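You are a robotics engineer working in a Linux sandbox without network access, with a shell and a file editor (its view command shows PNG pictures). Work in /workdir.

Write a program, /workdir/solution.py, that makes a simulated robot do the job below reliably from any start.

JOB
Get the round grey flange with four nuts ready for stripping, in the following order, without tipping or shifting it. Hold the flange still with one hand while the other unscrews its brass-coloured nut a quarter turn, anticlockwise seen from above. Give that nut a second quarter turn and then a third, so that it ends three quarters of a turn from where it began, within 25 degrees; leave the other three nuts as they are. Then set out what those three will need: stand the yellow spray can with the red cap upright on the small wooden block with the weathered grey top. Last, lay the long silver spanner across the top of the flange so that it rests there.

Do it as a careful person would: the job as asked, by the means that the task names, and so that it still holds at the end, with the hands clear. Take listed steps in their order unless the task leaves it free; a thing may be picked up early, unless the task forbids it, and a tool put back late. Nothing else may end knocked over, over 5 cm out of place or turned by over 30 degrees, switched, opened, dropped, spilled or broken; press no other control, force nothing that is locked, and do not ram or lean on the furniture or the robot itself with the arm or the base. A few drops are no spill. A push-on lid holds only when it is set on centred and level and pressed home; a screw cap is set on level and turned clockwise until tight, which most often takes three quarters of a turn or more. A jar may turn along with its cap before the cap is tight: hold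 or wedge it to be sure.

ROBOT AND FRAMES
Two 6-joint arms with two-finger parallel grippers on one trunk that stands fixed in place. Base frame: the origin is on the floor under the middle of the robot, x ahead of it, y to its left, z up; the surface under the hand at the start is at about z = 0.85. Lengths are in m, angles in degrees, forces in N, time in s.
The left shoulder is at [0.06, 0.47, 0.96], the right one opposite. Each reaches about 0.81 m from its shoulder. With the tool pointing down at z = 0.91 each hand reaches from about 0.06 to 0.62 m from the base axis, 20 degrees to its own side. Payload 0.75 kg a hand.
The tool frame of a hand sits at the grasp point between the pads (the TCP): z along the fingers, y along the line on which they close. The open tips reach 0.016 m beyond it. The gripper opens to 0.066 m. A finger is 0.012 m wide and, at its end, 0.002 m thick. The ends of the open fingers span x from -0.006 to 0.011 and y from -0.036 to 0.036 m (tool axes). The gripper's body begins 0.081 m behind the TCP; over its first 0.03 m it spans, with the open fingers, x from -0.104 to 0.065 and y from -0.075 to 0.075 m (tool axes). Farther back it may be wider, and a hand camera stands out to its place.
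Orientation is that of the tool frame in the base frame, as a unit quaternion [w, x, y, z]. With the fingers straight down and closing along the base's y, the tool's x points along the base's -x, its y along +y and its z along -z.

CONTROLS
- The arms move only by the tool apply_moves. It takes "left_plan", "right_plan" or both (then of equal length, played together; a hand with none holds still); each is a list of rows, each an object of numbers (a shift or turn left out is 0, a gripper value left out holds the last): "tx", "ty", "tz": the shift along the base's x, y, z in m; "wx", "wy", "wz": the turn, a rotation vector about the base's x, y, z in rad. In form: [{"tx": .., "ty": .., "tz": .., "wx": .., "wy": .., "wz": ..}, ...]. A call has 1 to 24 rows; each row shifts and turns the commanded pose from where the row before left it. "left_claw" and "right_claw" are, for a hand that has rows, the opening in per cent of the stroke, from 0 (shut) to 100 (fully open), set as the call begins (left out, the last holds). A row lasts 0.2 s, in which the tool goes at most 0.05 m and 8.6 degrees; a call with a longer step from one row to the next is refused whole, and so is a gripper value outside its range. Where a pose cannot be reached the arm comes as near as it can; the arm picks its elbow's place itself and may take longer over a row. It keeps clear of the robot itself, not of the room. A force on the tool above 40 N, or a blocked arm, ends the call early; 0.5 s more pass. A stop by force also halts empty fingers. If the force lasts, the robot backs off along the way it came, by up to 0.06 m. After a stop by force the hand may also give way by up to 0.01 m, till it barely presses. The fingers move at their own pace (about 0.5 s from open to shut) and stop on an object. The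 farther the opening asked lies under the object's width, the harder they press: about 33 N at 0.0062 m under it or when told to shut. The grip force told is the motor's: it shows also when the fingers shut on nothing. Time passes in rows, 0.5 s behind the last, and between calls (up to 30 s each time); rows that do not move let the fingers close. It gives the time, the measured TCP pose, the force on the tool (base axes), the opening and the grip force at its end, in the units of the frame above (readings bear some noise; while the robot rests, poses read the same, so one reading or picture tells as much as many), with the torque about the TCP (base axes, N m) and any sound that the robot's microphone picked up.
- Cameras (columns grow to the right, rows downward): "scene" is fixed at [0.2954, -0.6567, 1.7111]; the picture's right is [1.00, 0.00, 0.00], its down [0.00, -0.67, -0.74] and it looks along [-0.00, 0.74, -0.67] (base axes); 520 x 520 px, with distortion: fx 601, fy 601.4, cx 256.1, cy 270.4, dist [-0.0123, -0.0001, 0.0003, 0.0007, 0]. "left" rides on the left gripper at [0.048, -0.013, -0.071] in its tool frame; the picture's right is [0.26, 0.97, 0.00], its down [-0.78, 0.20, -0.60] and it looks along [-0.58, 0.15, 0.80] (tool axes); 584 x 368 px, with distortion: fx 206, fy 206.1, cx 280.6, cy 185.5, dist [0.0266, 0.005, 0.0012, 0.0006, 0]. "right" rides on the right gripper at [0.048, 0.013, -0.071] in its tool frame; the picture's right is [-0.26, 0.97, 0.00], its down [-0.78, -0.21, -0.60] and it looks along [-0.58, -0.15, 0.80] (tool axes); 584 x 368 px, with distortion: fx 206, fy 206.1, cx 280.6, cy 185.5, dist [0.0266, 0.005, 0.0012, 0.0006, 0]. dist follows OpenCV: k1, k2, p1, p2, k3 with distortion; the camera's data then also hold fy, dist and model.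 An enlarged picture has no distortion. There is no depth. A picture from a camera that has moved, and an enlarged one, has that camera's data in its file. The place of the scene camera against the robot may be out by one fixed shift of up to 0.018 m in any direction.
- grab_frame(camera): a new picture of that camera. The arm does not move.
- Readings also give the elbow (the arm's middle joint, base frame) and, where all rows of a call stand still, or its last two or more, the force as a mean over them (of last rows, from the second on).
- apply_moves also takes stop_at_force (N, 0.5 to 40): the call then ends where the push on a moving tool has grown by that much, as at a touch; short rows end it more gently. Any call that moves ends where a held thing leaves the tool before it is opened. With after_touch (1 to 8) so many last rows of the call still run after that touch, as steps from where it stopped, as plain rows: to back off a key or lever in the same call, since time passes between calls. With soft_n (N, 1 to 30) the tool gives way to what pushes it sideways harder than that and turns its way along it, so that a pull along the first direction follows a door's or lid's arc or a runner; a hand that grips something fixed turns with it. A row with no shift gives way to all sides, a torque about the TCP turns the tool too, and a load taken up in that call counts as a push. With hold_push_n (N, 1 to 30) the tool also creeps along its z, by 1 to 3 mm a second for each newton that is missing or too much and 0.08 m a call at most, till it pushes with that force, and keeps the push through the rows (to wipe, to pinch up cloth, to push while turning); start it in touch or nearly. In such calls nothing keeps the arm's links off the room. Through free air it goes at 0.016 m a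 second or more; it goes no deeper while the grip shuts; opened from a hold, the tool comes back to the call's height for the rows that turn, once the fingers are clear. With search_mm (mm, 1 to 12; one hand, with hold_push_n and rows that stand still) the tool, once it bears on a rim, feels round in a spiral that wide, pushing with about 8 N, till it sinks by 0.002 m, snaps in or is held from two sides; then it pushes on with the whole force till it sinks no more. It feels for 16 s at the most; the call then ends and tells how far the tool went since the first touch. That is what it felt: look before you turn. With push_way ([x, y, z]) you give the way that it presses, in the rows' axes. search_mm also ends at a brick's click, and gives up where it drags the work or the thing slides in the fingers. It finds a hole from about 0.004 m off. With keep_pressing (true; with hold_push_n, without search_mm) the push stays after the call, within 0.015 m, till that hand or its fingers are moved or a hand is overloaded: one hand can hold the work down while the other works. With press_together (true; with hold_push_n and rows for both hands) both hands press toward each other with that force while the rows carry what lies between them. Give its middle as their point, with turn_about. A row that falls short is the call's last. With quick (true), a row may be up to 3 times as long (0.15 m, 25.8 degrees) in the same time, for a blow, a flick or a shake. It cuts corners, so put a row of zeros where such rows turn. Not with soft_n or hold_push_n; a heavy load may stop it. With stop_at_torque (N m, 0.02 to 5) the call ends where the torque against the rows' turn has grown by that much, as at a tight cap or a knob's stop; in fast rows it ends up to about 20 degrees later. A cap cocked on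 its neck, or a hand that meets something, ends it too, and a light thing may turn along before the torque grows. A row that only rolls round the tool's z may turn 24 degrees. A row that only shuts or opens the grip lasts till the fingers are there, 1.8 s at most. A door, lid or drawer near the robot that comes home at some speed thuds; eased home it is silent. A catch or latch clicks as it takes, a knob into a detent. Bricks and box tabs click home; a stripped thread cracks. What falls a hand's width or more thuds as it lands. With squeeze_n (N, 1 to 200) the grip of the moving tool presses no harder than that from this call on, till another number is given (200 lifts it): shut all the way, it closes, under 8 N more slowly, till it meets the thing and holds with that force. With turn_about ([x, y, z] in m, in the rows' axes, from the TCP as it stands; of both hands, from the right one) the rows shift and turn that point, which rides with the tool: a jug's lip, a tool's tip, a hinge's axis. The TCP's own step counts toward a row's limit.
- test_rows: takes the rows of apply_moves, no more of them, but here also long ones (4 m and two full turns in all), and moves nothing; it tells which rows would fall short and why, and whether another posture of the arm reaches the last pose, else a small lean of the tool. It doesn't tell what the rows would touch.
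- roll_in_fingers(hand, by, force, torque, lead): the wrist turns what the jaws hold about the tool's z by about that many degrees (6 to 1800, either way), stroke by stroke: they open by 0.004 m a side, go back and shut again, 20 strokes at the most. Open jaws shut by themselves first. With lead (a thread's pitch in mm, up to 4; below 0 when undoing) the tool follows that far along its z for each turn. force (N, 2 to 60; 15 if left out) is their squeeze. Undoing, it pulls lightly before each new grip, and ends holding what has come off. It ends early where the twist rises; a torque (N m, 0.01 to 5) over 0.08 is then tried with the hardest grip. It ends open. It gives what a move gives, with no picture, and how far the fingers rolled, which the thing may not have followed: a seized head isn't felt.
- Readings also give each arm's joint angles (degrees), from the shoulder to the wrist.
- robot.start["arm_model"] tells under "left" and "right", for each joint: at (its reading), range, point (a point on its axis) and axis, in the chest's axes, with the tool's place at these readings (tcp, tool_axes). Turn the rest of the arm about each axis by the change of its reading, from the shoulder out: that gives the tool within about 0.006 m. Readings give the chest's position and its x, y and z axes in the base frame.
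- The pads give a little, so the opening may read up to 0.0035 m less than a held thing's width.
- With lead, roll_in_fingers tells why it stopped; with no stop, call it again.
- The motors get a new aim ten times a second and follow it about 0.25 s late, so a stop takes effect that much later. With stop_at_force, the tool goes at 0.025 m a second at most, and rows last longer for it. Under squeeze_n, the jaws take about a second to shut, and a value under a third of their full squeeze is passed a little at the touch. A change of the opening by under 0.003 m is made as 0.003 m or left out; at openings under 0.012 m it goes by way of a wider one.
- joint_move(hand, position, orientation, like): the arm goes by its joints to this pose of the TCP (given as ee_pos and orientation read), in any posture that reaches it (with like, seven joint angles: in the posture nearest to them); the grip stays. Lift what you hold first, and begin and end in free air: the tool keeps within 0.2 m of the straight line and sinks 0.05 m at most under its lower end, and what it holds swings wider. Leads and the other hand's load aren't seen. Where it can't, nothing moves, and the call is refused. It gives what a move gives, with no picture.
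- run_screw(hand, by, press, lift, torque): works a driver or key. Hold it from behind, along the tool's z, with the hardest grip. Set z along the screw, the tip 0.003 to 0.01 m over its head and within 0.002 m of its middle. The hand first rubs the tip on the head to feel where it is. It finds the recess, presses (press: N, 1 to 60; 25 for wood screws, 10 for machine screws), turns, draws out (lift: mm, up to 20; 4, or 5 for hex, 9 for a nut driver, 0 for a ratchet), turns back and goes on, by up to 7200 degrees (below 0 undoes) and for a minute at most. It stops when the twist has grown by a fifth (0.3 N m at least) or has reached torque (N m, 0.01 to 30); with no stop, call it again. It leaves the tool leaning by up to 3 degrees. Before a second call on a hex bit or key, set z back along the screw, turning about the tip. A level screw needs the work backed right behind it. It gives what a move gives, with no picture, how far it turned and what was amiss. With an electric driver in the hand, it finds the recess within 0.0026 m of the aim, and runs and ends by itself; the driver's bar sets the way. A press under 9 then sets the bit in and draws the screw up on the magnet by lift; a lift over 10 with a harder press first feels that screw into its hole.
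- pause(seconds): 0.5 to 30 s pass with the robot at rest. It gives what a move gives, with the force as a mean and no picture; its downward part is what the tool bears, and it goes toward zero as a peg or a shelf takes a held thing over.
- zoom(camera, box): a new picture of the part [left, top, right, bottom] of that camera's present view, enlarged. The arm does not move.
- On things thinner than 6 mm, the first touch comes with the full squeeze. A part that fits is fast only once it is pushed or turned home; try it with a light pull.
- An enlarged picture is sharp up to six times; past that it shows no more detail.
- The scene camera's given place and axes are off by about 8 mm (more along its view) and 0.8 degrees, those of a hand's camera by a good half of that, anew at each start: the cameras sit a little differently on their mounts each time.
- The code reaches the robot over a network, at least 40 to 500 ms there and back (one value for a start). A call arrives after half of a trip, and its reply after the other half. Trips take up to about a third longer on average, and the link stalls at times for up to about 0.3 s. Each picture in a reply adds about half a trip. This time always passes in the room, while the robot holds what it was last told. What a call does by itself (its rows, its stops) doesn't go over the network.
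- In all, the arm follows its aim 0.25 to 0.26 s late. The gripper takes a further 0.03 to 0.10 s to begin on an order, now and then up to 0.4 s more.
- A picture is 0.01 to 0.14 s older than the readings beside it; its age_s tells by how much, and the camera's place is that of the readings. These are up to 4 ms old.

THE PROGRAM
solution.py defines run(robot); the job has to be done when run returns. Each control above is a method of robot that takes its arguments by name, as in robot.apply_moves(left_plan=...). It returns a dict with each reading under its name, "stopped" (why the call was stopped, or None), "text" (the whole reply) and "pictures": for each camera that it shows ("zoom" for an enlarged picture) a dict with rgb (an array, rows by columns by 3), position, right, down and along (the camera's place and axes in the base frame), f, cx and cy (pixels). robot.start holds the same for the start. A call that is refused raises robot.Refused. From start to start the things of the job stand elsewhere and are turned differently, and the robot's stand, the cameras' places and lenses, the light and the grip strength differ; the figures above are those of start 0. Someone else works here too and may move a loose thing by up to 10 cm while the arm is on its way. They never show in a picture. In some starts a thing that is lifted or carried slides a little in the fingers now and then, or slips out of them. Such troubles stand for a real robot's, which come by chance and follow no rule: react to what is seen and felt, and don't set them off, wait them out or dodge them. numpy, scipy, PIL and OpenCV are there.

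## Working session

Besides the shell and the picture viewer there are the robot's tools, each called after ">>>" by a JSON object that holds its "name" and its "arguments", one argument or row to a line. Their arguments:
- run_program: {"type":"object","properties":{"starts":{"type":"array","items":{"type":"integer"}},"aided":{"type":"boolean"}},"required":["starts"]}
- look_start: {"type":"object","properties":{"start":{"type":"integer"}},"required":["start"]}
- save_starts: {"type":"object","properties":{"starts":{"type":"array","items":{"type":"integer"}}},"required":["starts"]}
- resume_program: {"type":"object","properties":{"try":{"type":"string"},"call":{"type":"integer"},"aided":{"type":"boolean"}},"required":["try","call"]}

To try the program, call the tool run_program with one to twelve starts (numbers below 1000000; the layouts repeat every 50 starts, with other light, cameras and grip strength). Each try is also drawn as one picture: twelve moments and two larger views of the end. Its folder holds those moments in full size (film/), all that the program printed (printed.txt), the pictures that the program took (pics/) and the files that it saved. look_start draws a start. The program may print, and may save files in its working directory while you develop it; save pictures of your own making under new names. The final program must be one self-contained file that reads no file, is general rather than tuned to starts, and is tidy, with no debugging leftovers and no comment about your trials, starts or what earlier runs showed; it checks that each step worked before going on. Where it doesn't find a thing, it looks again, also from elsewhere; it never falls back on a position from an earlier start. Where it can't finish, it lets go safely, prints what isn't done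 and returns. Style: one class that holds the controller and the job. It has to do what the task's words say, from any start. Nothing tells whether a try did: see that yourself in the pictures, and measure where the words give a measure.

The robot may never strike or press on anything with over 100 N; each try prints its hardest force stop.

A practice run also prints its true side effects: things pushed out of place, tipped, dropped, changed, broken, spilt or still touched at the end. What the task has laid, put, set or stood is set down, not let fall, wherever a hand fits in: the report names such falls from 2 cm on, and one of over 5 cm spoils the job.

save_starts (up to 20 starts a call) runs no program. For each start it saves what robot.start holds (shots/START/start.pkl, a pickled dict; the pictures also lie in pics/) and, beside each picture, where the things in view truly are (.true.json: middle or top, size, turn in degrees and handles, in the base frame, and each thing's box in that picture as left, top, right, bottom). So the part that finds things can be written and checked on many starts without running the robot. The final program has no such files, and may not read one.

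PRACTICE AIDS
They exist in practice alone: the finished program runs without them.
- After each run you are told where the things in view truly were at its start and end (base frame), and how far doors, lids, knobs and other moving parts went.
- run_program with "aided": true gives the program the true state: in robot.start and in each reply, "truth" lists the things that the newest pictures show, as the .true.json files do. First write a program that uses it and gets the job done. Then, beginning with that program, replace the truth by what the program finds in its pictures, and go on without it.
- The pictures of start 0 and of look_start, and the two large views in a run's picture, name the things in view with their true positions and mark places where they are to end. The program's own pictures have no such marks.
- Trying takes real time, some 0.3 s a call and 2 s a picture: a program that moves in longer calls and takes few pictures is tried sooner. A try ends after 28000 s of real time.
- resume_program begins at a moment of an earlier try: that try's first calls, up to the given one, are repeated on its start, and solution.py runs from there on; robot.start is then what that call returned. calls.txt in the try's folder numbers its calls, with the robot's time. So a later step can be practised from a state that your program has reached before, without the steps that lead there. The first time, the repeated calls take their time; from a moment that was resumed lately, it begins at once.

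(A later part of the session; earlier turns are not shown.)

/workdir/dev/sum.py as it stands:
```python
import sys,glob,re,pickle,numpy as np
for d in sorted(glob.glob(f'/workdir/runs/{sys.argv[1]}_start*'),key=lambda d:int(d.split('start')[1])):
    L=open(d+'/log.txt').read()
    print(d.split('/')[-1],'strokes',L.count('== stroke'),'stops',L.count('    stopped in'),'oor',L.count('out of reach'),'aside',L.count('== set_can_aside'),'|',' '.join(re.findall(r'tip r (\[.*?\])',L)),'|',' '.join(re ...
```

>>> {"name": "run_program", "arguments": {
  "starts": [50,73,52,53,54,55,57,58],
  "aided": true
}}

```text
start 50: the program ran to its end; ended at 1101 s after 391 calls; force stops 0; side effects: none; picture: runs/023_start50/film.png
truly, at the start (base frame, m): bolted pipe flange middle [0.567, 0.163, 0.867], turned -118.0 degrees; brass flange nut middle [0.619, 0.179, 0.896], turned to 1080.0 degrees (shut 0.0, open 1440.0); rust remover middle [0.29, -0.157, 0.967], turned -124.0 degrees; weathered block middle [0.377, -0.007, 0.87], turned 68.0 degrees; bench spanner middle [0.397, 0.29, 0.853], turned -76.0 degrees; inner nail middle [0.54, -0.1, 0.93], slid to 0.0 (shut 0.0, open 0.03); black flange nut middle [0.515, 0.147, 0.891], turned to -0.0 degrees (shut 0.0, open 1440.0); outer nail middle [0.54, -0.03, 0.93], slid to 0.0 (shut 0.0, open 0.03); nut collar middle [0.515, 0.147, 0.885], slid to -0.0 (shut -0.001, open 0.009); zinc flange nut middle [0.551, 0.215, 0.891], turned to -0.0 degrees (shut 0.0, open 1440.0); nut collar middle [0.551, 0.215, 0.885], slid to -0.0 (shut -0.001, open 0.009); black screw middle [0.54, -0.19, 0.902], slid to 0.029 (shut 0.0, open 0.029); pine trial beam middle [0.54, -0.19, 0.885], turned 90.0 degrees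; second brass screw middle [0.54, -0.27, 0.931], slid to 0.0 (shut 0.0, open 0.029); rusty flange nut middle [0.583, 0.111, 0.891], turned to -0.0 degrees (shut 0.0, open 1440.0); nut collar middle [0.583, 0.111, 0.885], slid to -0.0 (shut -0.001, open 0.009)
truly, at the end (base frame, m): bolted pipe flange middle [0.563, 0.169, 0.867], turned -111.0 degrees; brass flange nut middle [0.612, 0.191, 0.898], turned to 1348.6 degrees (shut 0.0, open 1440.0); rust remover middle [0.376, -0.001, 1.008], turned -119.0 degrees; weathered block middle [0.377, -0.007, 0.87], turned 68.0 degrees; bench spanner middle [0.565, 0.159, 0.892], turned -11.0 degrees; impact wrench socket middle [0.568, -0.622, 1.087], turned to 0.0 degrees (shut 0.0, open 360.0); impact driver chuck middle [0.606, -0.732, 1.087], turned to 0.0 degrees (shut 0.0, open 360.0); trigger middle [0.641, -0.516, 1.029], slid to -0.0 (shut 0.0, open 0.008); trigger middle [0.641, -0.624, 1.029], slid to -0.0 (shut 0.0, open 0.008); bracket with rivet middle [0.53, 0.39, 0.885], turned 90.0 degrees; zinc flange nut middle [0.541, 0.218, 0.891], turned to -0.0 degrees (shut 0.0, open 1440.0); first brass screw middle [0.54, -0.35, 0.931], slid to 0.0 (shut 0.0, open 0.029); nut collar middle [0.541, 0.218, 0.885], slid to -0.0 (shut -0.001, open 0.009); impact wrench middle [0.666, -0.625, 1.019], turned 178.0 degrees; cordless riveter middle [0.65, -0.515, 1.012], turned -179.0 degrees; trigger middle [0.641, -0.734, 1.029], slid to -0.0 (shut 0.0, open 0.008)
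truly, parts that move: brass flange nut turns from 0 (shut) to 1440 (open) degrees: 1080 at the start, 1079.6 to 1348.6 on the way, 1348.6 at the end; inner nail slides from 0 (shut) to 30 (open) mm: 0 at the start, 0 to 0 on the way, 0 at the end; black flange nut turns from 0 (shut) to 1440 (open) degrees: -0 at the start, -0 to -0 on the way, -0 at the end; outer nail slides from 0 (shut) to 30 (open) mm: 0 at the start, 0 to 0 on the way, 0 at the end; nut collar slides from -1 (shut) to 9 (open) mm: -0 at the start, -0 to 6.6 on the way, -0 at the end; zinc flange nut turns from 0 (shut) to 1440 (open) degrees: -0 at the start, -0 to -0 on the way, -0 at the end; black screw slides from 0 (shut) to 29 (open) mm: 29 at the start, 29 to 29 on the way, 29 at the end; second brass screw slides from 0 (shut) to 29 (open) mm: 0 at the start, 0 to 0 on the way, 0 at the end
Trouble: there is no place to set the can aside.
Trouble: there is no place to set the can aside.
Trouble: there is no place to set the can aside.
Trouble: the spanner is not where it was.
Trouble: the spanner is not where it was.
Trouble: the spanner is not where it was.
Trouble: cannot find the spanner.
Trouble: the spanner is not where it was.
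Trouble: the spanner is not where it was.
Trouble: the spanner is not where it was.
Trouble: the spanner is not where it was.
Not done: laying the spanner across the flange.

start 73: the program ran to its end; ended at 896 s after 283 calls; force stops 1, the hardest at 42 N; side effects: none; picture: runs/023_start73/film.png
truly, at the start (base frame, m): bolted pipe flange middle [0.558, 0.23, 0.867], turned -2.0 degrees; brass flange nut middle [0.521, 0.269, 0.896], turned to 1080.0 degrees (shut 0.0, open 1440.0); rust remover middle [0.295, -0.249, 0.967], turned -116.0 degrees; weathered block middle [0.367, 0.056, 0.87], turned 43.0 degrees; bench spanner middle [0.426, 0.444, 0.853], turned 88.0 degrees; bracket with rivet middle [0.53, 0.44, 0.885], turned 90.0 degrees; impact wrench socket middle [0.568, -0.572, 1.087], turned to 0.0 degrees (shut 0.0, open 360.0); nut collar middle [0.521, 0.269, 0.89], slid to 0.0053 (shut -0.001, open 0.009); cable splice middle [0.51, 0.62, 0.857], turned 90.0 degrees; rusty flange nut middle [0.597, 0.267, 0.891], turned to -0.0 degrees (shut 0.0, open 1440.0); zinc flange nut middle [0.519, 0.193, 0.891], turned to -0.0 degrees (shut 0.0, open 1440.0); nut collar middle [0.519, 0.193, 0.885], slid to -0.0 (shut -0.001, open 0.009); trigger middle [0.641, -0.466, 1.029], slid to -0.0 (shut 0.0, open 0.008); first brass screw middle [0.54, -0.3, 0.931], slid to 0.0 (shut 0.0, open 0.029); impact driver chuck middle [0.606, -0.682, 1.087], turned to 0.0 degrees (shut 0.0, open 360.0); trigger middle [0.641, -0.574, 1.029], slid to -0.0 (shut 0.0, open 0.008)
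truly, at the end (base frame, m): bolted pipe flange middle [0.558, 0.23, 0.867], turned -2.0 degrees; brass flange nut middle [0.521, 0.269, 0.896], turned to 1080.0 degrees (shut 0.0, open 1440.0); rust remover middle [0.377, -0.25, 0.968], turned -124.0 degrees; weathered block middle [0.354, 0.03, 0.87], turned 40.0 degrees; bench spanner middle [0.426, 0.444, 0.853], turned 88.0 degrees; impact wrench socket middle [0.568, -0.572, 1.087], turned to 0.0 degrees (shut 0.0, open 360.0); impact driver chuck middle [0.606, -0.682, 1.087], turned to 0.0 degrees (shut 0.0, open 360.0); nut collar middle [0.521, 0.269, 0.89], slid to 0.0052 (shut -0.001, open 0.009); bracket with rivet middle [0.53, 0.44, 0.885], turned 90.0 degrees; cordless drill chuck middle [0.586, -0.788, 1.087], turned to 0.0 degrees (shut 0.0, open 360.0); trigger middle [0.641, -0.466, 1.029], slid to -0.0 (shut 0.0, open 0.008); zinc flange nut middle [0.519, 0.193, 0.891], turned to -0.0 degrees (shut 0.0, open 1440.0); nut collar middle [0.519, 0.193, 0.885], slid to -0.0 (shut -0.001, open 0.009); trigger middle [0.641, -0.684, 1.029], slid to -0.0 (shut 0.0, open 0.008); impact wrench middle [0.666, -0.575, 1.019], turned 178.0 degrees; rusty flange nut middle [0.597, 0.267, 0.891], turned to -0.0 degrees (shut 0.0, open 1440.0)
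truly, parts that move: brass flange nut turns from 0 (shut) to 1440 (open) degrees: 1080 at the start, 1080 to 1080 on the way, 1080 at the end; impact wrench socket turns from 0 (shut) to 360 (open) degrees: 0 at the start, 0 to 0 on the way, 0 at the end; nut collar slides from -1 (shut) to 9 (open) mm: 5.3 at the start, -0 to 5.3 on the way, -0 at the end; rusty flange nut turns from 0 (shut) to 1440 (open) degrees: -0 at the start, -0 to -0 on the way, -0 at the end; zinc flange nut turns from 0 (shut) to 1440 (open) degrees: -0 at the start, -0 to -0 on the way, -0 at the end; trigger slides from 0 (shut) to 8 (open) mm: -0 at the start, -0 to -0 on the way, -0 at the end; first brass screw slides from 0 (shut) to 29 (open) mm: 0 at the start, 0 to 0 on the way, 0 at the end; impact driver chuck turns from 0 (shut) to 360 (open) degrees: 0 at the start, 0 to 0 on the way, 0 at the end
Trouble: the right hand missed the flange's top.
Trouble: the flange is not under the right hand.
Trouble: the right hand missed the flange's top.
Trouble: the right hand missed the flange's top.
Trouble: the right hand missed the flange's top.
Trouble: the right hand missed the flange's top.
Trouble: the right hand missed the flange's top.
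Trouble: the right hand missed the flange's top.
Not done: turning the brass nut, standing the can on the block, laying the spanner across the flange.

start 52: the program ran to its end; ended at 315 s after 205 calls; force stops 0; side effects: none; picture: runs/023_start52/film.png
truly, at the start (base frame, m): bolted pipe flange middle [0.49, 0.148, 0.867], turned -120.0 degrees; brass flange nut middle [0.542, 0.162, 0.896], turned to 1080.0 degrees (shut 0.0, open 1440.0); rust remover middle [0.335, -0.303, 0.967], turned -4.0 degrees; weathered block middle [0.262, -0.039, 0.87], turned -119.0 degrees; bench spanner middle [0.304, 0.401, 0.853], turned 50.0 degrees; black flange nut middle [0.438, 0.134, 0.891], turned to -0.0 degrees (shut 0.0, open 1440.0); nut collar middle [0.438, 0.134, 0.885], slid to -0.0 (shut -0.001, open 0.009); zinc flange nut middle [0.476, 0.2, 0.891], turned to -0.0 degrees (shut 0.0, open 1440.0); rusty flange nut middle [0.504, 0.096, 0.891], turned to -0.0 degrees (shut 0.0, open 1440.0); inner nail middle [0.54, -0.1, 0.93], slid to 0.0 (shut 0.0, open 0.03); outer nail middle [0.54, -0.03, 0.93], slid to 0.0 (shut 0.0, open 0.03); black screw middle [0.54, -0.19, 0.902], slid to 0.029 (shut 0.0, open 0.029); pine trial beam middle [0.54, -0.19, 0.885], turned 90.0 degrees; second brass screw middle [0.54, -0.27, 0.931], slid to 0.0 (shut 0.0, open 0.029); bracket with rivet middle [0.53, 0.39, 0.885], turned 90.0 degrees; first brass screw middle [0.54, -0.35, 0.931], slid to 0.0 (shut 0.0, open 0.029)
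truly, at the end (base frame, m): bolted pipe flange middle [0.489, 0.149, 0.867], turned -119.0 degrees; brass flange nut middle [0.541, 0.164, 0.898], turned to 1354.6 degrees (shut 0.0, open 1440.0); rust remover middle [0.266, -0.036, 1.008], turned 32.0 degrees; weathered block middle [0.262, -0.039, 0.87], turned -119.0 degrees; bench spanner middle [0.493, 0.148, 0.887], turned -27.0 degrees; impact wrench socket middle [0.568, -0.622, 1.087], turned to 0.0 degrees (shut 0.0, open 360.0); impact driver chuck middle [0.606, -0.732, 1.087], turned to 0.0 degrees (shut 0.0, open 360.0); trigger middle [0.641, -0.624, 1.029], slid to -0.0 (shut 0.0, open 0.008); zinc flange nut middle [0.474, 0.201, 0.891], turned to -0.0 degrees (shut 0.0, open 1440.0); nut collar middle [0.474, 0.201, 0.885], slid to -0.0 (shut -0.001, open 0.009); bracket with rivet middle [0.53, 0.39, 0.885], turned 90.0 degrees; impact wrench middle [0.666, -0.625, 1.019], turned 178.0 degrees; black flange nut middle [0.437, 0.134, 0.891], turned to -0.0 degrees (shut 0.0, open 1440.0); first brass screw middle [0.54, -0.35, 0.931], slid to 0.0 (shut 0.0, open 0.029); nut collar middle [0.437, 0.134, 0.885], slid to -0.0 (shut -0.001, open 0.009); cordless riveter middle [0.65, -0.515, 1.012], turned -179.0 degrees
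truly, parts that move: brass flange nut turns from 0 (shut) to 1440 (open) degrees: 1080 at the start, 1079.7 to 1354.6 on the way, 1354.6 at the end; black flange nut turns from 0 (shut) to 1440 (open) degrees: -0 at the start, -0 to -0 on the way, -0 at the end; nut collar slides from -1 (shut) to 9 (open) mm: -0 at the start, -0 to 6.6 on the way, -0 at the end; zinc flange nut turns from 0 (shut) to 1440 (open) degrees: -0 at the start, -0 to -0 on the way, -0 at the end; rusty flange nut turns from 0 (shut) to 1440 (open) degrees: -0 at the start, -0 to -0 on the way, -0 at the end; inner nail slides from 0 (shut) to 30 (open) mm: 0 at the start, 0 to 0 on the way, 0 at the end; outer nail slides from 0 (shut) to 30 (open) mm: 0 at the start, 0 to 0 on the way, 0 at the end; black screw slides from 0 (shut) to 29 (open) mm: 29 at the start, 29 to 29 on the way, 29 at the end
Trouble: the spanner is not under the fingers.
Done: the nut is turned by 275 degrees, the can and the spanner are set out.

start 53: the program ran to its end; ended at 332 s after 192 calls; force stops 0; side effects: none; picture: runs/023_start53/film.png
truly, at the start (base frame, m): bolted pipe flange middle [0.458, 0.18, 0.867], turned -172.0 degrees; brass flange nut middle [0.501, 0.148, 0.896], turned to 1080.0 degrees (shut 0.0, open 1440.0); rust remover middle [0.332, -0.282, 0.967], turned -149.0 degrees; weathered block middle [0.395, -0.028, 0.87], turned 136.0 degrees; bench spanner middle [0.318, 0.445, 0.853], turned 162.0 degrees; black flange nut middle [0.415, 0.212, 0.891], turned to -0.0 degrees (shut 0.0, open 1440.0); nut collar middle [0.415, 0.212, 0.885], slid to -0.0 (shut -0.001, open 0.009); zinc flange nut middle [0.49, 0.223, 0.891], turned to -0.0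 degrees (shut 0.0, open 1440.0); nut collar middle [0.49, 0.223, 0.885], slid to -0.0 (shut -0.001, open 0.009); rusty flange nut middle [0.426, 0.137, 0.891], turned to -0.0 degrees (shut 0.0, open 1440.0); impact wrench socket middle [0.568, -0.572, 1.087], turned to 0.0 degrees (shut 0.0, open 360.0); nut collar middle [0.426, 0.137, 0.885], slid to -0.0 (shut -0.001, open 0.009); bracket with rivet middle [0.53, 0.44, 0.885], turned 90.0 degrees; trigger middle [0.641, -0.466, 1.029], slid to -0.0 (shut 0.0, open 0.008); first brass screw middle [0.54, -0.3, 0.931], slid to 0.0 (shut 0.0, open 0.029); impact driver chuck middle [0.606, -0.682, 1.087], turned to 0.0 degrees (shut 0.0, open 360.0)
truly, at the end (base frame, m): bolted pipe flange middle [0.458, 0.181, 0.867], turned -171.0 degrees; brass flange nut middle [0.502, 0.149, 0.898], turned to 1347.7 degrees (shut 0.0, open 1440.0); rust remover middle [0.397, -0.028, 1.008], turned -131.0 degrees; weathered block middle [0.395, -0.028, 0.87], turned 136.0 degrees; bench spanner middle [0.459, 0.181, 0.887], turned -169.0 degrees; impact wrench socket middle [0.568, -0.572, 1.087], turned to 0.0 degrees (shut 0.0, open 360.0); impact driver chuck middle [0.606, -0.682, 1.087], turned to 0.0 degrees (shut 0.0, open 360.0); black flange nut middle [0.414, 0.213, 0.891], turned to -0.0 degrees (shut 0.0, open 1440.0); nut collar middle [0.414, 0.213, 0.885], slid to -0.0 (shut -0.001, open 0.009); zinc flange nut middle [0.49, 0.225, 0.891], turned to -0.0 degrees (shut 0.0, open 1440.0); trigger middle [0.641, -0.574, 1.029], slid to -0.0 (shut 0.0, open 0.008); nut collar middle [0.49, 0.225, 0.885], slid to -0.0 (shut -0.001, open 0.009); cordless drill chuck middle [0.586, -0.788, 1.087], turned to 0.0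 degrees (shut 0.0, open 360.0); bracket with rivet middle [0.53, 0.44, 0.885], turned 90.0 degrees; trigger middle [0.641, -0.684, 1.029], slid to -0.0 (shut 0.0, open 0.008); rusty flange nut middle [0.426, 0.137, 0.891], turned to -0.0 degrees (shut 0.0, open 1440.0)
truly, parts that move: brass flange nut turns from 0 (shut) to 1440 (open) degrees: 1080 at the start, 1079.9 to 1347.7 on the way, 1347.7 at the end; black flange nut turns from 0 (shut) to 1440 (open) degrees: -0 at the start, -0 to -0 on the way, -0 at the end; nut collar slides from -1 (shut) to 9 (open) mm: -0 at the start, -0 to 6.6 on the way, -0 at the end; zinc flange nut turns from 0 (shut) to 1440 (open) degrees: -0 at the start, -0 to -0 on the way, -0 at the end; rusty flange nut turns from 0 (shut) to 1440 (open) degrees: -0 at the start, -0 to -0 on the way, -0 at the end; impact wrench socket turns from 0 (shut) to 360 (open) degrees: 0 at the start, 0 to 0 on the way, 0 at the end; trigger slides from 0 (shut) to 8 (open) mm: -0 at the start, -0 to -0 on the way, -0 at the end; first brass screw slides from 0 (shut) to 29 (open) mm: 0 at the start, 0 to 0 on the way, 0 at the end
Trouble: the spanner is not under the fingers.
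Done: the nut is turned by 268 degrees, the can and the spanner are set out.

start 54: the program ran to its end; ended at 428 s after 229 calls; force stops 0; side effects: none; picture: runs/023_start54/film.png
truly, at the start (base frame, m): bolted pipe flange middle [0.499, 0.142, 0.867], turned 112.0 degrees; brass flange nut middle [0.478, 0.092, 0.896], turned to 1080.0 degrees (shut 0.0, open 1440.0); rust remover middle [0.43, -0.318, 0.967], turned -88.0 degrees; weathered block middle [0.266, -0.09, 0.87], turned -43.0 degrees; bench spanner middle [0.324, 0.424, 0.853], turned 115.0 degrees; rusty flange nut middle [0.449, 0.163, 0.891], turned to -0.0 degrees (shut 0.0, open 1440.0); nut collar middle [0.449, 0.163, 0.885], slid to -0.0 (shut -0.001, open 0.009); nut collar middle [0.478, 0.092, 0.89], slid to 0.0053 (shut -0.001, open 0.009); black flange nut middle [0.52, 0.192, 0.891], turned to -0.0 degrees (shut 0.0, open 1440.0); outer nail middle [0.54, -0.03, 0.93], slid to 0.0 (shut 0.0, open 0.03); inner nail middle [0.54, -0.1, 0.93], slid to 0.0 (shut 0.0, open 0.03); zinc flange nut middle [0.549, 0.121, 0.891], turned to -0.0 degrees (shut 0.0, open 1440.0); black screw middle [0.54, -0.19, 0.902], slid to 0.029 (shut 0.0, open 0.029); pine trial beam middle [0.54, -0.19, 0.885], turned 90.0 degrees; second brass screw middle [0.54, -0.27, 0.931], slid to 0.0 (shut 0.0, open 0.029); bracket with rivet middle [0.53, 0.39, 0.885], turned 90.0 degrees
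truly, at the end (base frame, m): bolted pipe flange middle [0.499, 0.142, 0.867], turned 112.0 degrees; brass flange nut middle [0.478, 0.093, 0.898], turned to 1349.4 degrees (shut 0.0, open 1440.0); rust remover middle [0.272, -0.087, 1.008], turned -48.0 degrees; weathered block middle [0.266, -0.09, 0.87], turned -43.0 degrees; bench spanner middle [0.49, 0.138, 0.887], turned -157.0 degrees; impact wrench socket middle [0.569, -0.622, 1.087], turned to 0.0 degrees (shut 0.0, open 360.0); impact driver chuck middle [0.606, -0.731, 1.087], turned to 0.0 degrees (shut 0.0, open 360.0); trigger middle [0.642, -0.624, 1.029], slid to -0.0 (shut 0.0, open 0.008); rusty flange nut middle [0.449, 0.163, 0.891], turned to -0.0 degrees (shut 0.0, open 1440.0); bracket with rivet middle [0.53, 0.39, 0.885], turned 90.0 degrees; nut collar middle [0.449, 0.163, 0.885], slid to -0.0 (shut -0.001, open 0.009); impact wrench middle [0.666, -0.625, 1.019], turned 178.0 degrees; black flange nut middle [0.52, 0.192, 0.891], turned to -0.0 degrees (shut 0.0, open 1440.0); cordless drill chuck middle [0.587, -0.838, 1.087], turned to 0.0 degrees (shut 0.0, open 360.0); first brass screw middle [0.54, -0.35, 0.931], slid to 0.0 (shut 0.0, open 0.029); nut collar middle [0.52, 0.192, 0.885], slid to -0.0 (shut -0.001, open 0.009)
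truly, parts that move: brass flange nut turns from 0 (shut) to 1440 (open) degrees: 1080 at the start, 1079.8 to 1349.4 on the way, 1349.4 at the end; rusty flange nut turns from 0 (shut) to 1440 (open) degrees: -0 at the start, -0 to -0 on the way, -0 at the end; nut collar slides from -1 (shut) to 9 (open) mm: -0 at the start, -0 to 6.6 on the way, -0 at the end; black flange nut turns from 0 (shut) to 1440 (open) degrees: -0 at the start, -0 to -0 on the way, -0 at the end; outer nail slides from 0 (shut) to 30 (open) mm: 0 at the start, 0 to 0 on the way, 0 at the end; inner nail slides from 0 (shut) to 30 (open) mm: 0 at the start, 0 to 0 on the way, 0 at the end; zinc flange nut turns from 0 (shut) to 1440 (open) degrees: -0 at the start, -0 to -0 on the way, -0 at the end; black screw slides from 0 (shut) to 29 (open) mm: 29 at the start, 29 to 29 on the way, 29 at the end
Trouble: the flange is not under the right hand.
Done: the nut is turned by 269 degrees, the can and the spanner are set out.

start 55: the program ran to its end; ended at 362 s after 194 calls; force stops 0; side effects: none; picture: runs/023_start55/film.png
truly, at the start (base frame, m): bolted pipe flange middle [0.514, 0.183, 0.867], turned -155.0 degrees; brass flange nut middle [0.565, 0.165, 0.896], turned to 1080.0 degrees (shut 0.0, open 1440.0); rust remover middle [0.338, -0.275, 0.967], turned -63.0 degrees; weathered block middle [0.279, -0.046, 0.87], turned 157.0 degrees; bench spanner middle [0.326, 0.509, 0.853], turned 125.0 degrees; black flange nut middle [0.463, 0.201, 0.891], turned to -0.0 degrees (shut 0.0, open 1440.0); nut collar middle [0.463, 0.201, 0.885], slid to -0.0 (shut -0.001, open 0.009); impact wrench socket middle [0.568, -0.572, 1.087], turned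 to 0.0 degrees (shut 0.0, open 360.0); zinc flange nut middle [0.532, 0.234, 0.891], turned to -0.0 degrees (shut 0.0, open 1440.0); nut collar middle [0.532, 0.234, 0.885], slid to -0.0 (shut -0.001, open 0.009); rusty flange nut middle [0.496, 0.132, 0.891], turned to -0.0 degrees (shut 0.0, open 1440.0); nut collar middle [0.565, 0.165, 0.89], slid to 0.0053 (shut -0.001, open 0.009); bracket with rivet middle [0.53, 0.44, 0.885], turned 90.0 degrees; trigger middle [0.641, -0.466, 1.029], slid to -0.0 (shut 0.0, open 0.008); first brass screw middle [0.54, -0.3, 0.931], slid to 0.0 (shut 0.0, open 0.029); impact driver chuck middle [0.606, -0.682, 1.087], turned to 0.0 degrees (shut 0.0, open 360.0)
truly, at the end (base frame, m): bolted pipe flange middle [0.513, 0.184, 0.867], turned -154.0 degrees; brass flange nut middle [0.564, 0.167, 0.898], turned to 1348.2 degrees (shut 0.0, open 1440.0); rust remover middle [0.279, -0.046, 1.008], turned -35.0 degrees; weathered block middle [0.279, -0.046, 0.87], turned 157.0 degrees; bench spanner middle [0.505, 0.182, 0.887], turned -154.0 degrees; impact wrench socket middle [0.568, -0.572, 1.087], turned to 0.0 degrees (shut 0.0, open 360.0); impact driver chuck middle [0.606, -0.682, 1.087], turned to 0.0 degrees (shut 0.0, open 360.0); black flange nut middle [0.462, 0.202, 0.891], turned to -0.0 degrees (shut 0.0, open 1440.0); trigger middle [0.641, -0.574, 1.029], slid to -0.0 (shut 0.0, open 0.008); nut collar middle [0.462, 0.202, 0.885], slid to -0.0 (shut -0.001, open 0.009); cordless drill chuck middle [0.586, -0.788, 1.087], turned to 0.0 degrees (shut 0.0, open 360.0); zinc flange nut middle [0.53, 0.235, 0.891], turned to -0.0 degrees (shut 0.0, open 1440.0); bracket with rivet middle [0.53, 0.44, 0.885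], turned 90.0 degrees; trigger middle [0.641, -0.684, 1.029], slid to -0.0 (shut 0.0, open 0.008); nut collar middle [0.53, 0.235, 0.885], slid to -0.0 (shut -0.001, open 0.009); impact wrench middle [0.666, -0.575, 1.019], turned 178.0 degrees
truly, parts that move: brass flange nut turns from 0 (shut) to 1440 (open) degrees: 1080 at the start, 1079.8 to 1348.2 on the way, 1348.2 at the end; black flange nut turns from 0 (shut) to 1440 (open) degrees: -0 at the start, -0 to -0 on the way, -0 at the end; nut collar slides from -1 (shut) to 9 (open) mm: -0 at the start, -0 to 6.6 on the way, -0 at the end; impact wrench socket turns from 0 (shut) to 360 (open) degrees: 0 at the start, 0 to 0 on the way, 0 at the end; zinc flange nut turns from 0 (shut) to 1440 (open) degrees: -0 at the start, -0 to -0 on the way, -0 at the end; rusty flange nut turns from 0 (shut) to 1440 (open) degrees: -0 at the start, -0 to -0 on the way, -0 at the end; trigger slides from 0 (shut) to 8 (open) mm: -0 at the start, -0 to -0 on the way, -0 at the end; first brass screw slides from 0 (shut) to 29 (open) mm: 0 at the start, 0 to 0 on the way, 0 at the end
Done: the nut is turned by 270 degrees, the can and the spanner are set out.

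start 57: the program ran to its end; ended at 353 s after 199 calls; force stops 0; side effects: none; picture: runs/023_start57/film.png
truly, at the start (base frame, m): bolted pipe flange middle [0.553, 0.119, 0.867], turned 90.0 degrees; brass flange nut middle [0.515, 0.081, 0.896], turned to 1080.0 degrees (shut 0.0, open 1440.0); rust remover middle [0.42, -0.241, 0.967], turned -78.0 degrees; weathered block middle [0.396, -0.09, 0.87], turned -46.0 degrees; bench spanner middle [0.318, 0.364, 0.853], turned -7.0 degrees; rusty flange nut middle [0.515, 0.157, 0.891], turned to -0.0 degrees (shut 0.0, open 1440.0); inner nail middle [0.54, -0.1, 0.93], slid to 0.0 (shut 0.0, open 0.03); nut collar middle [0.515, 0.157, 0.885], slid to -0.0 (shut -0.001, open 0.009); outer nail middle [0.54, -0.03, 0.93], slid to 0.0 (shut 0.0, open 0.03); nut collar middle [0.515, 0.081, 0.89], slid to 0.0053 (shut -0.001, open 0.009); black screw middle [0.54, -0.19, 0.902], slid to 0.029 (shut 0.0, open 0.029); pine trial beam middle [0.54, -0.19, 0.885], turned 90.0 degrees; second brass screw middle [0.54, -0.27, 0.931], slid to 0.0 (shut 0.0, open 0.029); black flange nut middle [0.591, 0.157, 0.891], turned to -0.0 degrees (shut 0.0, open 1440.0); nut collar middle [0.591, 0.157, 0.885], slid to -0.0 (shut -0.001, open 0.009); zinc flange nut middle [0.591, 0.081, 0.891], turned to -0.0 degrees (shut 0.0, open 1440.0)
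truly, at the end (base frame, m): bolted pipe flange middle [0.554, 0.12, 0.867], turned 90.0 degrees; brass flange nut middle [0.515, 0.082, 0.898], turned to 1349.4 degrees (shut 0.0, open 1440.0); rust remover middle [0.397, -0.082, 1.008], turned -61.0 degrees; weathered block middle [0.396, -0.09, 0.87], turned -46.0 degrees; bench spanner middle [0.545, 0.119, 0.887], turned 0.0 degrees; impact wrench socket middle [0.568, -0.622, 1.087], turned to 0.0 degrees (shut 0.0, open 360.0); impact driver chuck middle [0.606, -0.732, 1.087], turned to 0.0 degrees (shut 0.0, open 360.0); trigger middle [0.641, -0.516, 1.029], slid to -0.0 (shut 0.0, open 0.008); trigger middle [0.641, -0.624, 1.029], slid to -0.0 (shut 0.0, open 0.008); bracket with rivet middle [0.53, 0.39, 0.885], turned 90.0 degrees; impact wrench middle [0.666, -0.625, 1.019], turned 178.0 degrees; first brass screw middle [0.54, -0.35, 0.931], slid to 0.0 (shut 0.0, open 0.029); cordless drill chuck middle [0.586, -0.838, 1.087], turned to 0.0 degrees (shut 0.0, open 360.0); cordless riveter middle [0.65, -0.515, 1.012], turned -179.0 degrees; trigger middle [0.641, -0.734, 1.029], slid to -0.0 (shut 0.0, open 0.008); direction switch middle [0.662, -0.741, 1.051], slid to 0.006 (shut -0.006, open 0.006)
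truly, parts that move: brass flange nut turns from 0 (shut) to 1440 (open) degrees: 1080 at the start, 1080 to 1349.4 on the way, 1349.4 at the end; rusty flange nut turns from 0 (shut) to 1440 (open) degrees: -0 at the start, -0 to -0 on the way, -0 at the end; inner nail slides from 0 (shut) to 30 (open) mm: 0 at the start, 0 to 0 on the way, 0 at the end; nut collar slides from -1 (shut) to 9 (open) mm: -0 at the start, -0 to 6.6 on the way, -0 at the end; outer nail slides from 0 (shut) to 30 (open) mm: 0 at the start, 0 to 0 on the way, 0 at the end; black screw slides from 0 (shut) to 29 (open) mm: 29 at the start, 29 to 29 on the way, 29 at the end; second brass screw slides from 0 (shut) to 29 (open) mm: 0 at the start, 0 to 0 on the way, 0 at the end; black flange nut turns from 0 (shut) to 1440 (open) degrees: -0 at the start, -0 to -0 on the way, -0 at the end
Trouble: the spanner is not under the fingers.
Done: the nut is turned by 272 degrees, the can and the spanner are set out.

start 58: the program ran to its end; ended at 360 s after 229 calls; force stops 1, the hardest at 40 N; side effects: none; picture: runs/023_start58/film.png
truly, at the start (base frame, m): bolted pipe flange middle [0.499, 0.189, 0.867], turned -119.0 degrees; brass flange nut middle [0.551, 0.204, 0.896], turned to 1080.0 degrees (shut 0.0, open 1440.0); rust remover middle [0.341, -0.235, 0.967], turned -145.0 degrees; weathered block middle [0.353, -0.047, 0.87], turned -166.0 degrees; bench spanner middle [0.348, 0.452, 0.853], turned -106.0 degrees; zinc flange nut middle [0.484, 0.241, 0.891], turned to -0.0 degrees (shut 0.0, open 1440.0); nut collar middle [0.484, 0.241, 0.885], slid to -0.0 (shut -0.001, open 0.009); black flange nut middle [0.447, 0.174, 0.891],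 turned to -0.0 degrees (shut 0.0, open 1440.0); nut collar middle [0.447, 0.174, 0.885], slid to -0.0 (shut -0.001, open 0.009); inner nail middle [0.54, -0.05, 0.93], slid to 0.0 (shut 0.0, open 0.03); outer nail middle [0.54, 0.02, 0.93], slid to 0.0 (shut 0.0, open 0.03); nut collar middle [0.551, 0.204, 0.89], slid to 0.0053 (shut -0.001, open 0.009); rusty flange nut middle [0.514, 0.137, 0.891], turned to -0.0 degrees (shut 0.0, open 1440.0); nut collar middle [0.514, 0.137, 0.885], slid to -0.0 (shut -0.001, open 0.009); bracket with rivet middle [0.53, 0.44, 0.885], turned 90.0 degrees; pine trial beam middle [0.54, -0.14, 0.885], turned 90.0 degrees
truly, at the end (base frame, m): bolted pipe flange middle [0.498, 0.189, 0.867], turned -119.0 degrees; brass flange nut middle [0.55, 0.204, 0.898], turned to 1351.0 degrees (shut 0.0, open 1440.0); rust remover middle [0.353, -0.042, 1.008], turned -129.0 degrees; weathered block middle [0.353, -0.047, 0.87], turned -167.0 degrees; bench spanner middle [0.496, 0.186, 0.887], turned 61.0 degrees; impact wrench socket middle [0.568, -0.572, 1.087], turned to 0.0 degrees (shut 0.0, open 360.0); impact driver chuck middle [0.606, -0.682, 1.087], turned to 0.0 degrees (shut 0.0, open 360.0); zinc flange nut middle [0.483, 0.241, 0.891], turned to -0.0 degrees (shut 0.0, open 1440.0); nut collar middle [0.483, 0.241, 0.885], slid to -0.0 (shut -0.001, open 0.009); trigger middle [0.641, -0.574, 1.029], slid to -0.0 (shut 0.0, open 0.008); cordless drill chuck middle [0.586, -0.788, 1.087], turned to 0.0 degrees (shut 0.0, open 360.0); black flange nut middle [0.446, 0.174, 0.891], turned to -0.0 degrees (shut 0.0, open 1440.0); nut collar middle [0.446, 0.174, 0.885], slid to -0.0 (shut -0.001, open 0.009); trigger middle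 [0.641, -0.684, 1.029], slid to -0.0 (shut 0.0, open 0.008); bracket with rivet middle [0.53, 0.44, 0.885], turned 90.0 degrees; impact wrench middle [0.666, -0.575, 1.019], turned 178.0 degrees
truly, parts that move: brass flange nut turns from 0 (shut) to 1440 (open) degrees: 1080 at the start, 1080 to 1351 on the way, 1351 at the end; zinc flange nut turns from 0 (shut) to 1440 (open) degrees: -0 at the start, -0 to -0 on the way, -0 at the end; nut collar slides from -1 (shut) to 9 (open) mm: -0 at the start, -0 to 6.6 on the way, -0 at the end; black flange nut turns from 0 (shut) to 1440 (open) degrees: -0 at the start, -0 to -0 on the way, -0 at the end; inner nail slides from 0 (shut) to 30 (open) mm: 0 at the start, 0 to 0 on the way, 0 at the end; outer nail slides from 0 (shut) to 30 (open) mm: 0 at the start, 0 to 0 on the way, 0 at the end; rusty flange nut turns from 0 (shut) to 1440 (open) degrees: -0 at the start, -0 to -0 on the way, -0 at the end; second brass screw slides from 0 (shut) to 29 (open) mm: 0 at the start, 0 to 0 on the way, 0 at the end
Done: the nut is turned by 274 degrees, the can and the spanner are set out.
```

```bash
cd /workdir && python3 dev/sum.py 023 && grep -n "!!!\|plan_hold\|plan_aside\|plan_spanner\|hold miss" runs/023_start50/log.txt | cut -c1-230
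```

```text
023_start50 strokes 13 stops 0 oor 0 aside 1 | [57.5 1.2] |  
023_start52 strokes 10 stops 0 oor 0 aside 0 | [56.8 2.6] | -0.2 0
023_start53 strokes 9 stops 0 oor 0 aside 0 | [62.0 1.8] | 0.2 0
023_start54 strokes 12 stops 0 oor 0 aside 0 | [60.9 51.9] [60.3 0.9] | -1.2 0
023_start55 strokes 9 stops 0 oor 0 aside 0 | [56.6 2.6] | -1.3 0
023_start57 strokes 10 stops 0 oor 0 aside 0 | [63.8 0.7] | -1.2 0
023_start58 strokes 12 stops 1 oor 0 aside 0 | [56.0 2.1] | -0.7 0
023_start73 strokes 0 stops 2 oor 12 aside 1 | [86.1 15.5] [76.8 53.9] [73.6 22.9] [76.7 -6.7] [78.5 1.7] [83.3 -7.1] [83.8 -2.1] [81.5 -0.8] |  
50:  > plan_hold () -> (0.7431, ([-67.0 -1.7 62.8] yaw 142.5 tilt 114.7), 0.062, [ -8.0755 -16.1006], -64.12, [-11.4089   0.0607 -16.5968  24.7014  30.9987 -33.5905  -8.0755 -16.1006])
55:  > plan_hold () -> (3.009, ([-80.9 7.5 56.4] yaw 149.4 tilt 110.0), 0.062, [ -8.0786 -15.9763], -30.85, [-18.414    0.069  -21.7314  19.9797  17.7909  -0.3201  -8.0786 -15.9763])
56:  > plan_aside () -> None
57:!!! Trouble: there is no place to set the can aside.
103:  > plan_hold () -> (0.7265, ([-67.0 -1.7 62.8] yaw 142.6 tilt 114.7), 0.062, [ -7.8604 -15.7744], -31.03, [-11.5083   0.0606 -16.6313  24.6829  30.9639  -0.5028  -7.8604 -15.7744])
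108:  > plan_hold () -> (2.847, ([-80.7 7.4 56.3] yaw 150.2 tilt 110.1), 0.062, [ -8.1583 -15.8412], -55.56, [-18.3378   0.0688 -21.6987  20.1248  17.5158 -25.0235  -8.1583 -15.8412])
109:  > plan_aside () -> None
110:!!! Trouble: there is no place to set the can aside.
156:  > plan_hold () -> (0.7494, ([-67.1 -1.9 63.0] yaw 142.3 tilt 114.7), 0.062, [ -8.2271 -15.9173], -25.15, [-11.5406   0.0608 -16.343   24.7372  31.4925   5.3385  -8.2271 -15.9173])
161:  > plan_hold () -> (2.979, ([-81.0 7.4 56.5] yaw 149.5 tilt 110.0), 0.062, [ -7.9196 -16.0323], 28.33, [-18.4359   0.069  -21.5459  20.0044  17.8512  58.8133  -7.9196 -16.0323])
162:  > plan_aside () -> None
163:!!! Trouble: there is no place to set the can aside.
209:  > plan_hold () -> (0.7363, ([-67.0 -1.7 62.8] yaw 142.5 tilt 114.7), 0.062, [ -7.849  -15.9595], -9.58, [-11.4803   0.0607 -16.5595  24.7128  31.0743  20.94    -7.849  -15.9595])
214:  > plan_hold () -> (2.877, ([-80.8 7.4 56.3] yaw 150.1 tilt 110.1), 0.062, [ -8.1179 -15.875 ], -82.5, [-18.2765   0.0689 -21.6586  20.0834  17.5361 -51.9837  -8.1179 -15.875 ])
215:  > plan_aside () -> [ 0.3983 -0.1312  0.85  ]
259:  > plan_hold () -> (0.6535, ([-67.2 -1.7 63.0] yaw 142.4 tilt 114.9), 0.062, [ -7.8397 -15.8641], -9.596, [-13.3149   0.0609 -18.03    24.8787  31.4729  20.9838  -7.8397 -15.8641])
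274:  = hold miss [1.5 1.2 1.2] tip r [57.5 1.2] slack [9.8]
683:  > plan_spanner () -> (([4.2 -0.0 16.6] yaw 180.0 tilt 170.0), ([5.7 -5.7 34.0] yaw -45.0 tilt 0.0))
734:!!! Trouble: the spanner is not where it was.
752:!!! Trouble: the spanner is not where it was.
773:!!! Trouble: the spanner is not where it was.
807:!!! Trouble: cannot find the spanner.
824:!!! Trouble: the spanner is not where it was.
842:!!! Trouble: the spanner is not where it was.
860:!!! Trouble: the spanner is not where it was.
878:!!! Trouble: the spanner is not where it was.
881:!!! Not done: laying the spanner across the flange.
```

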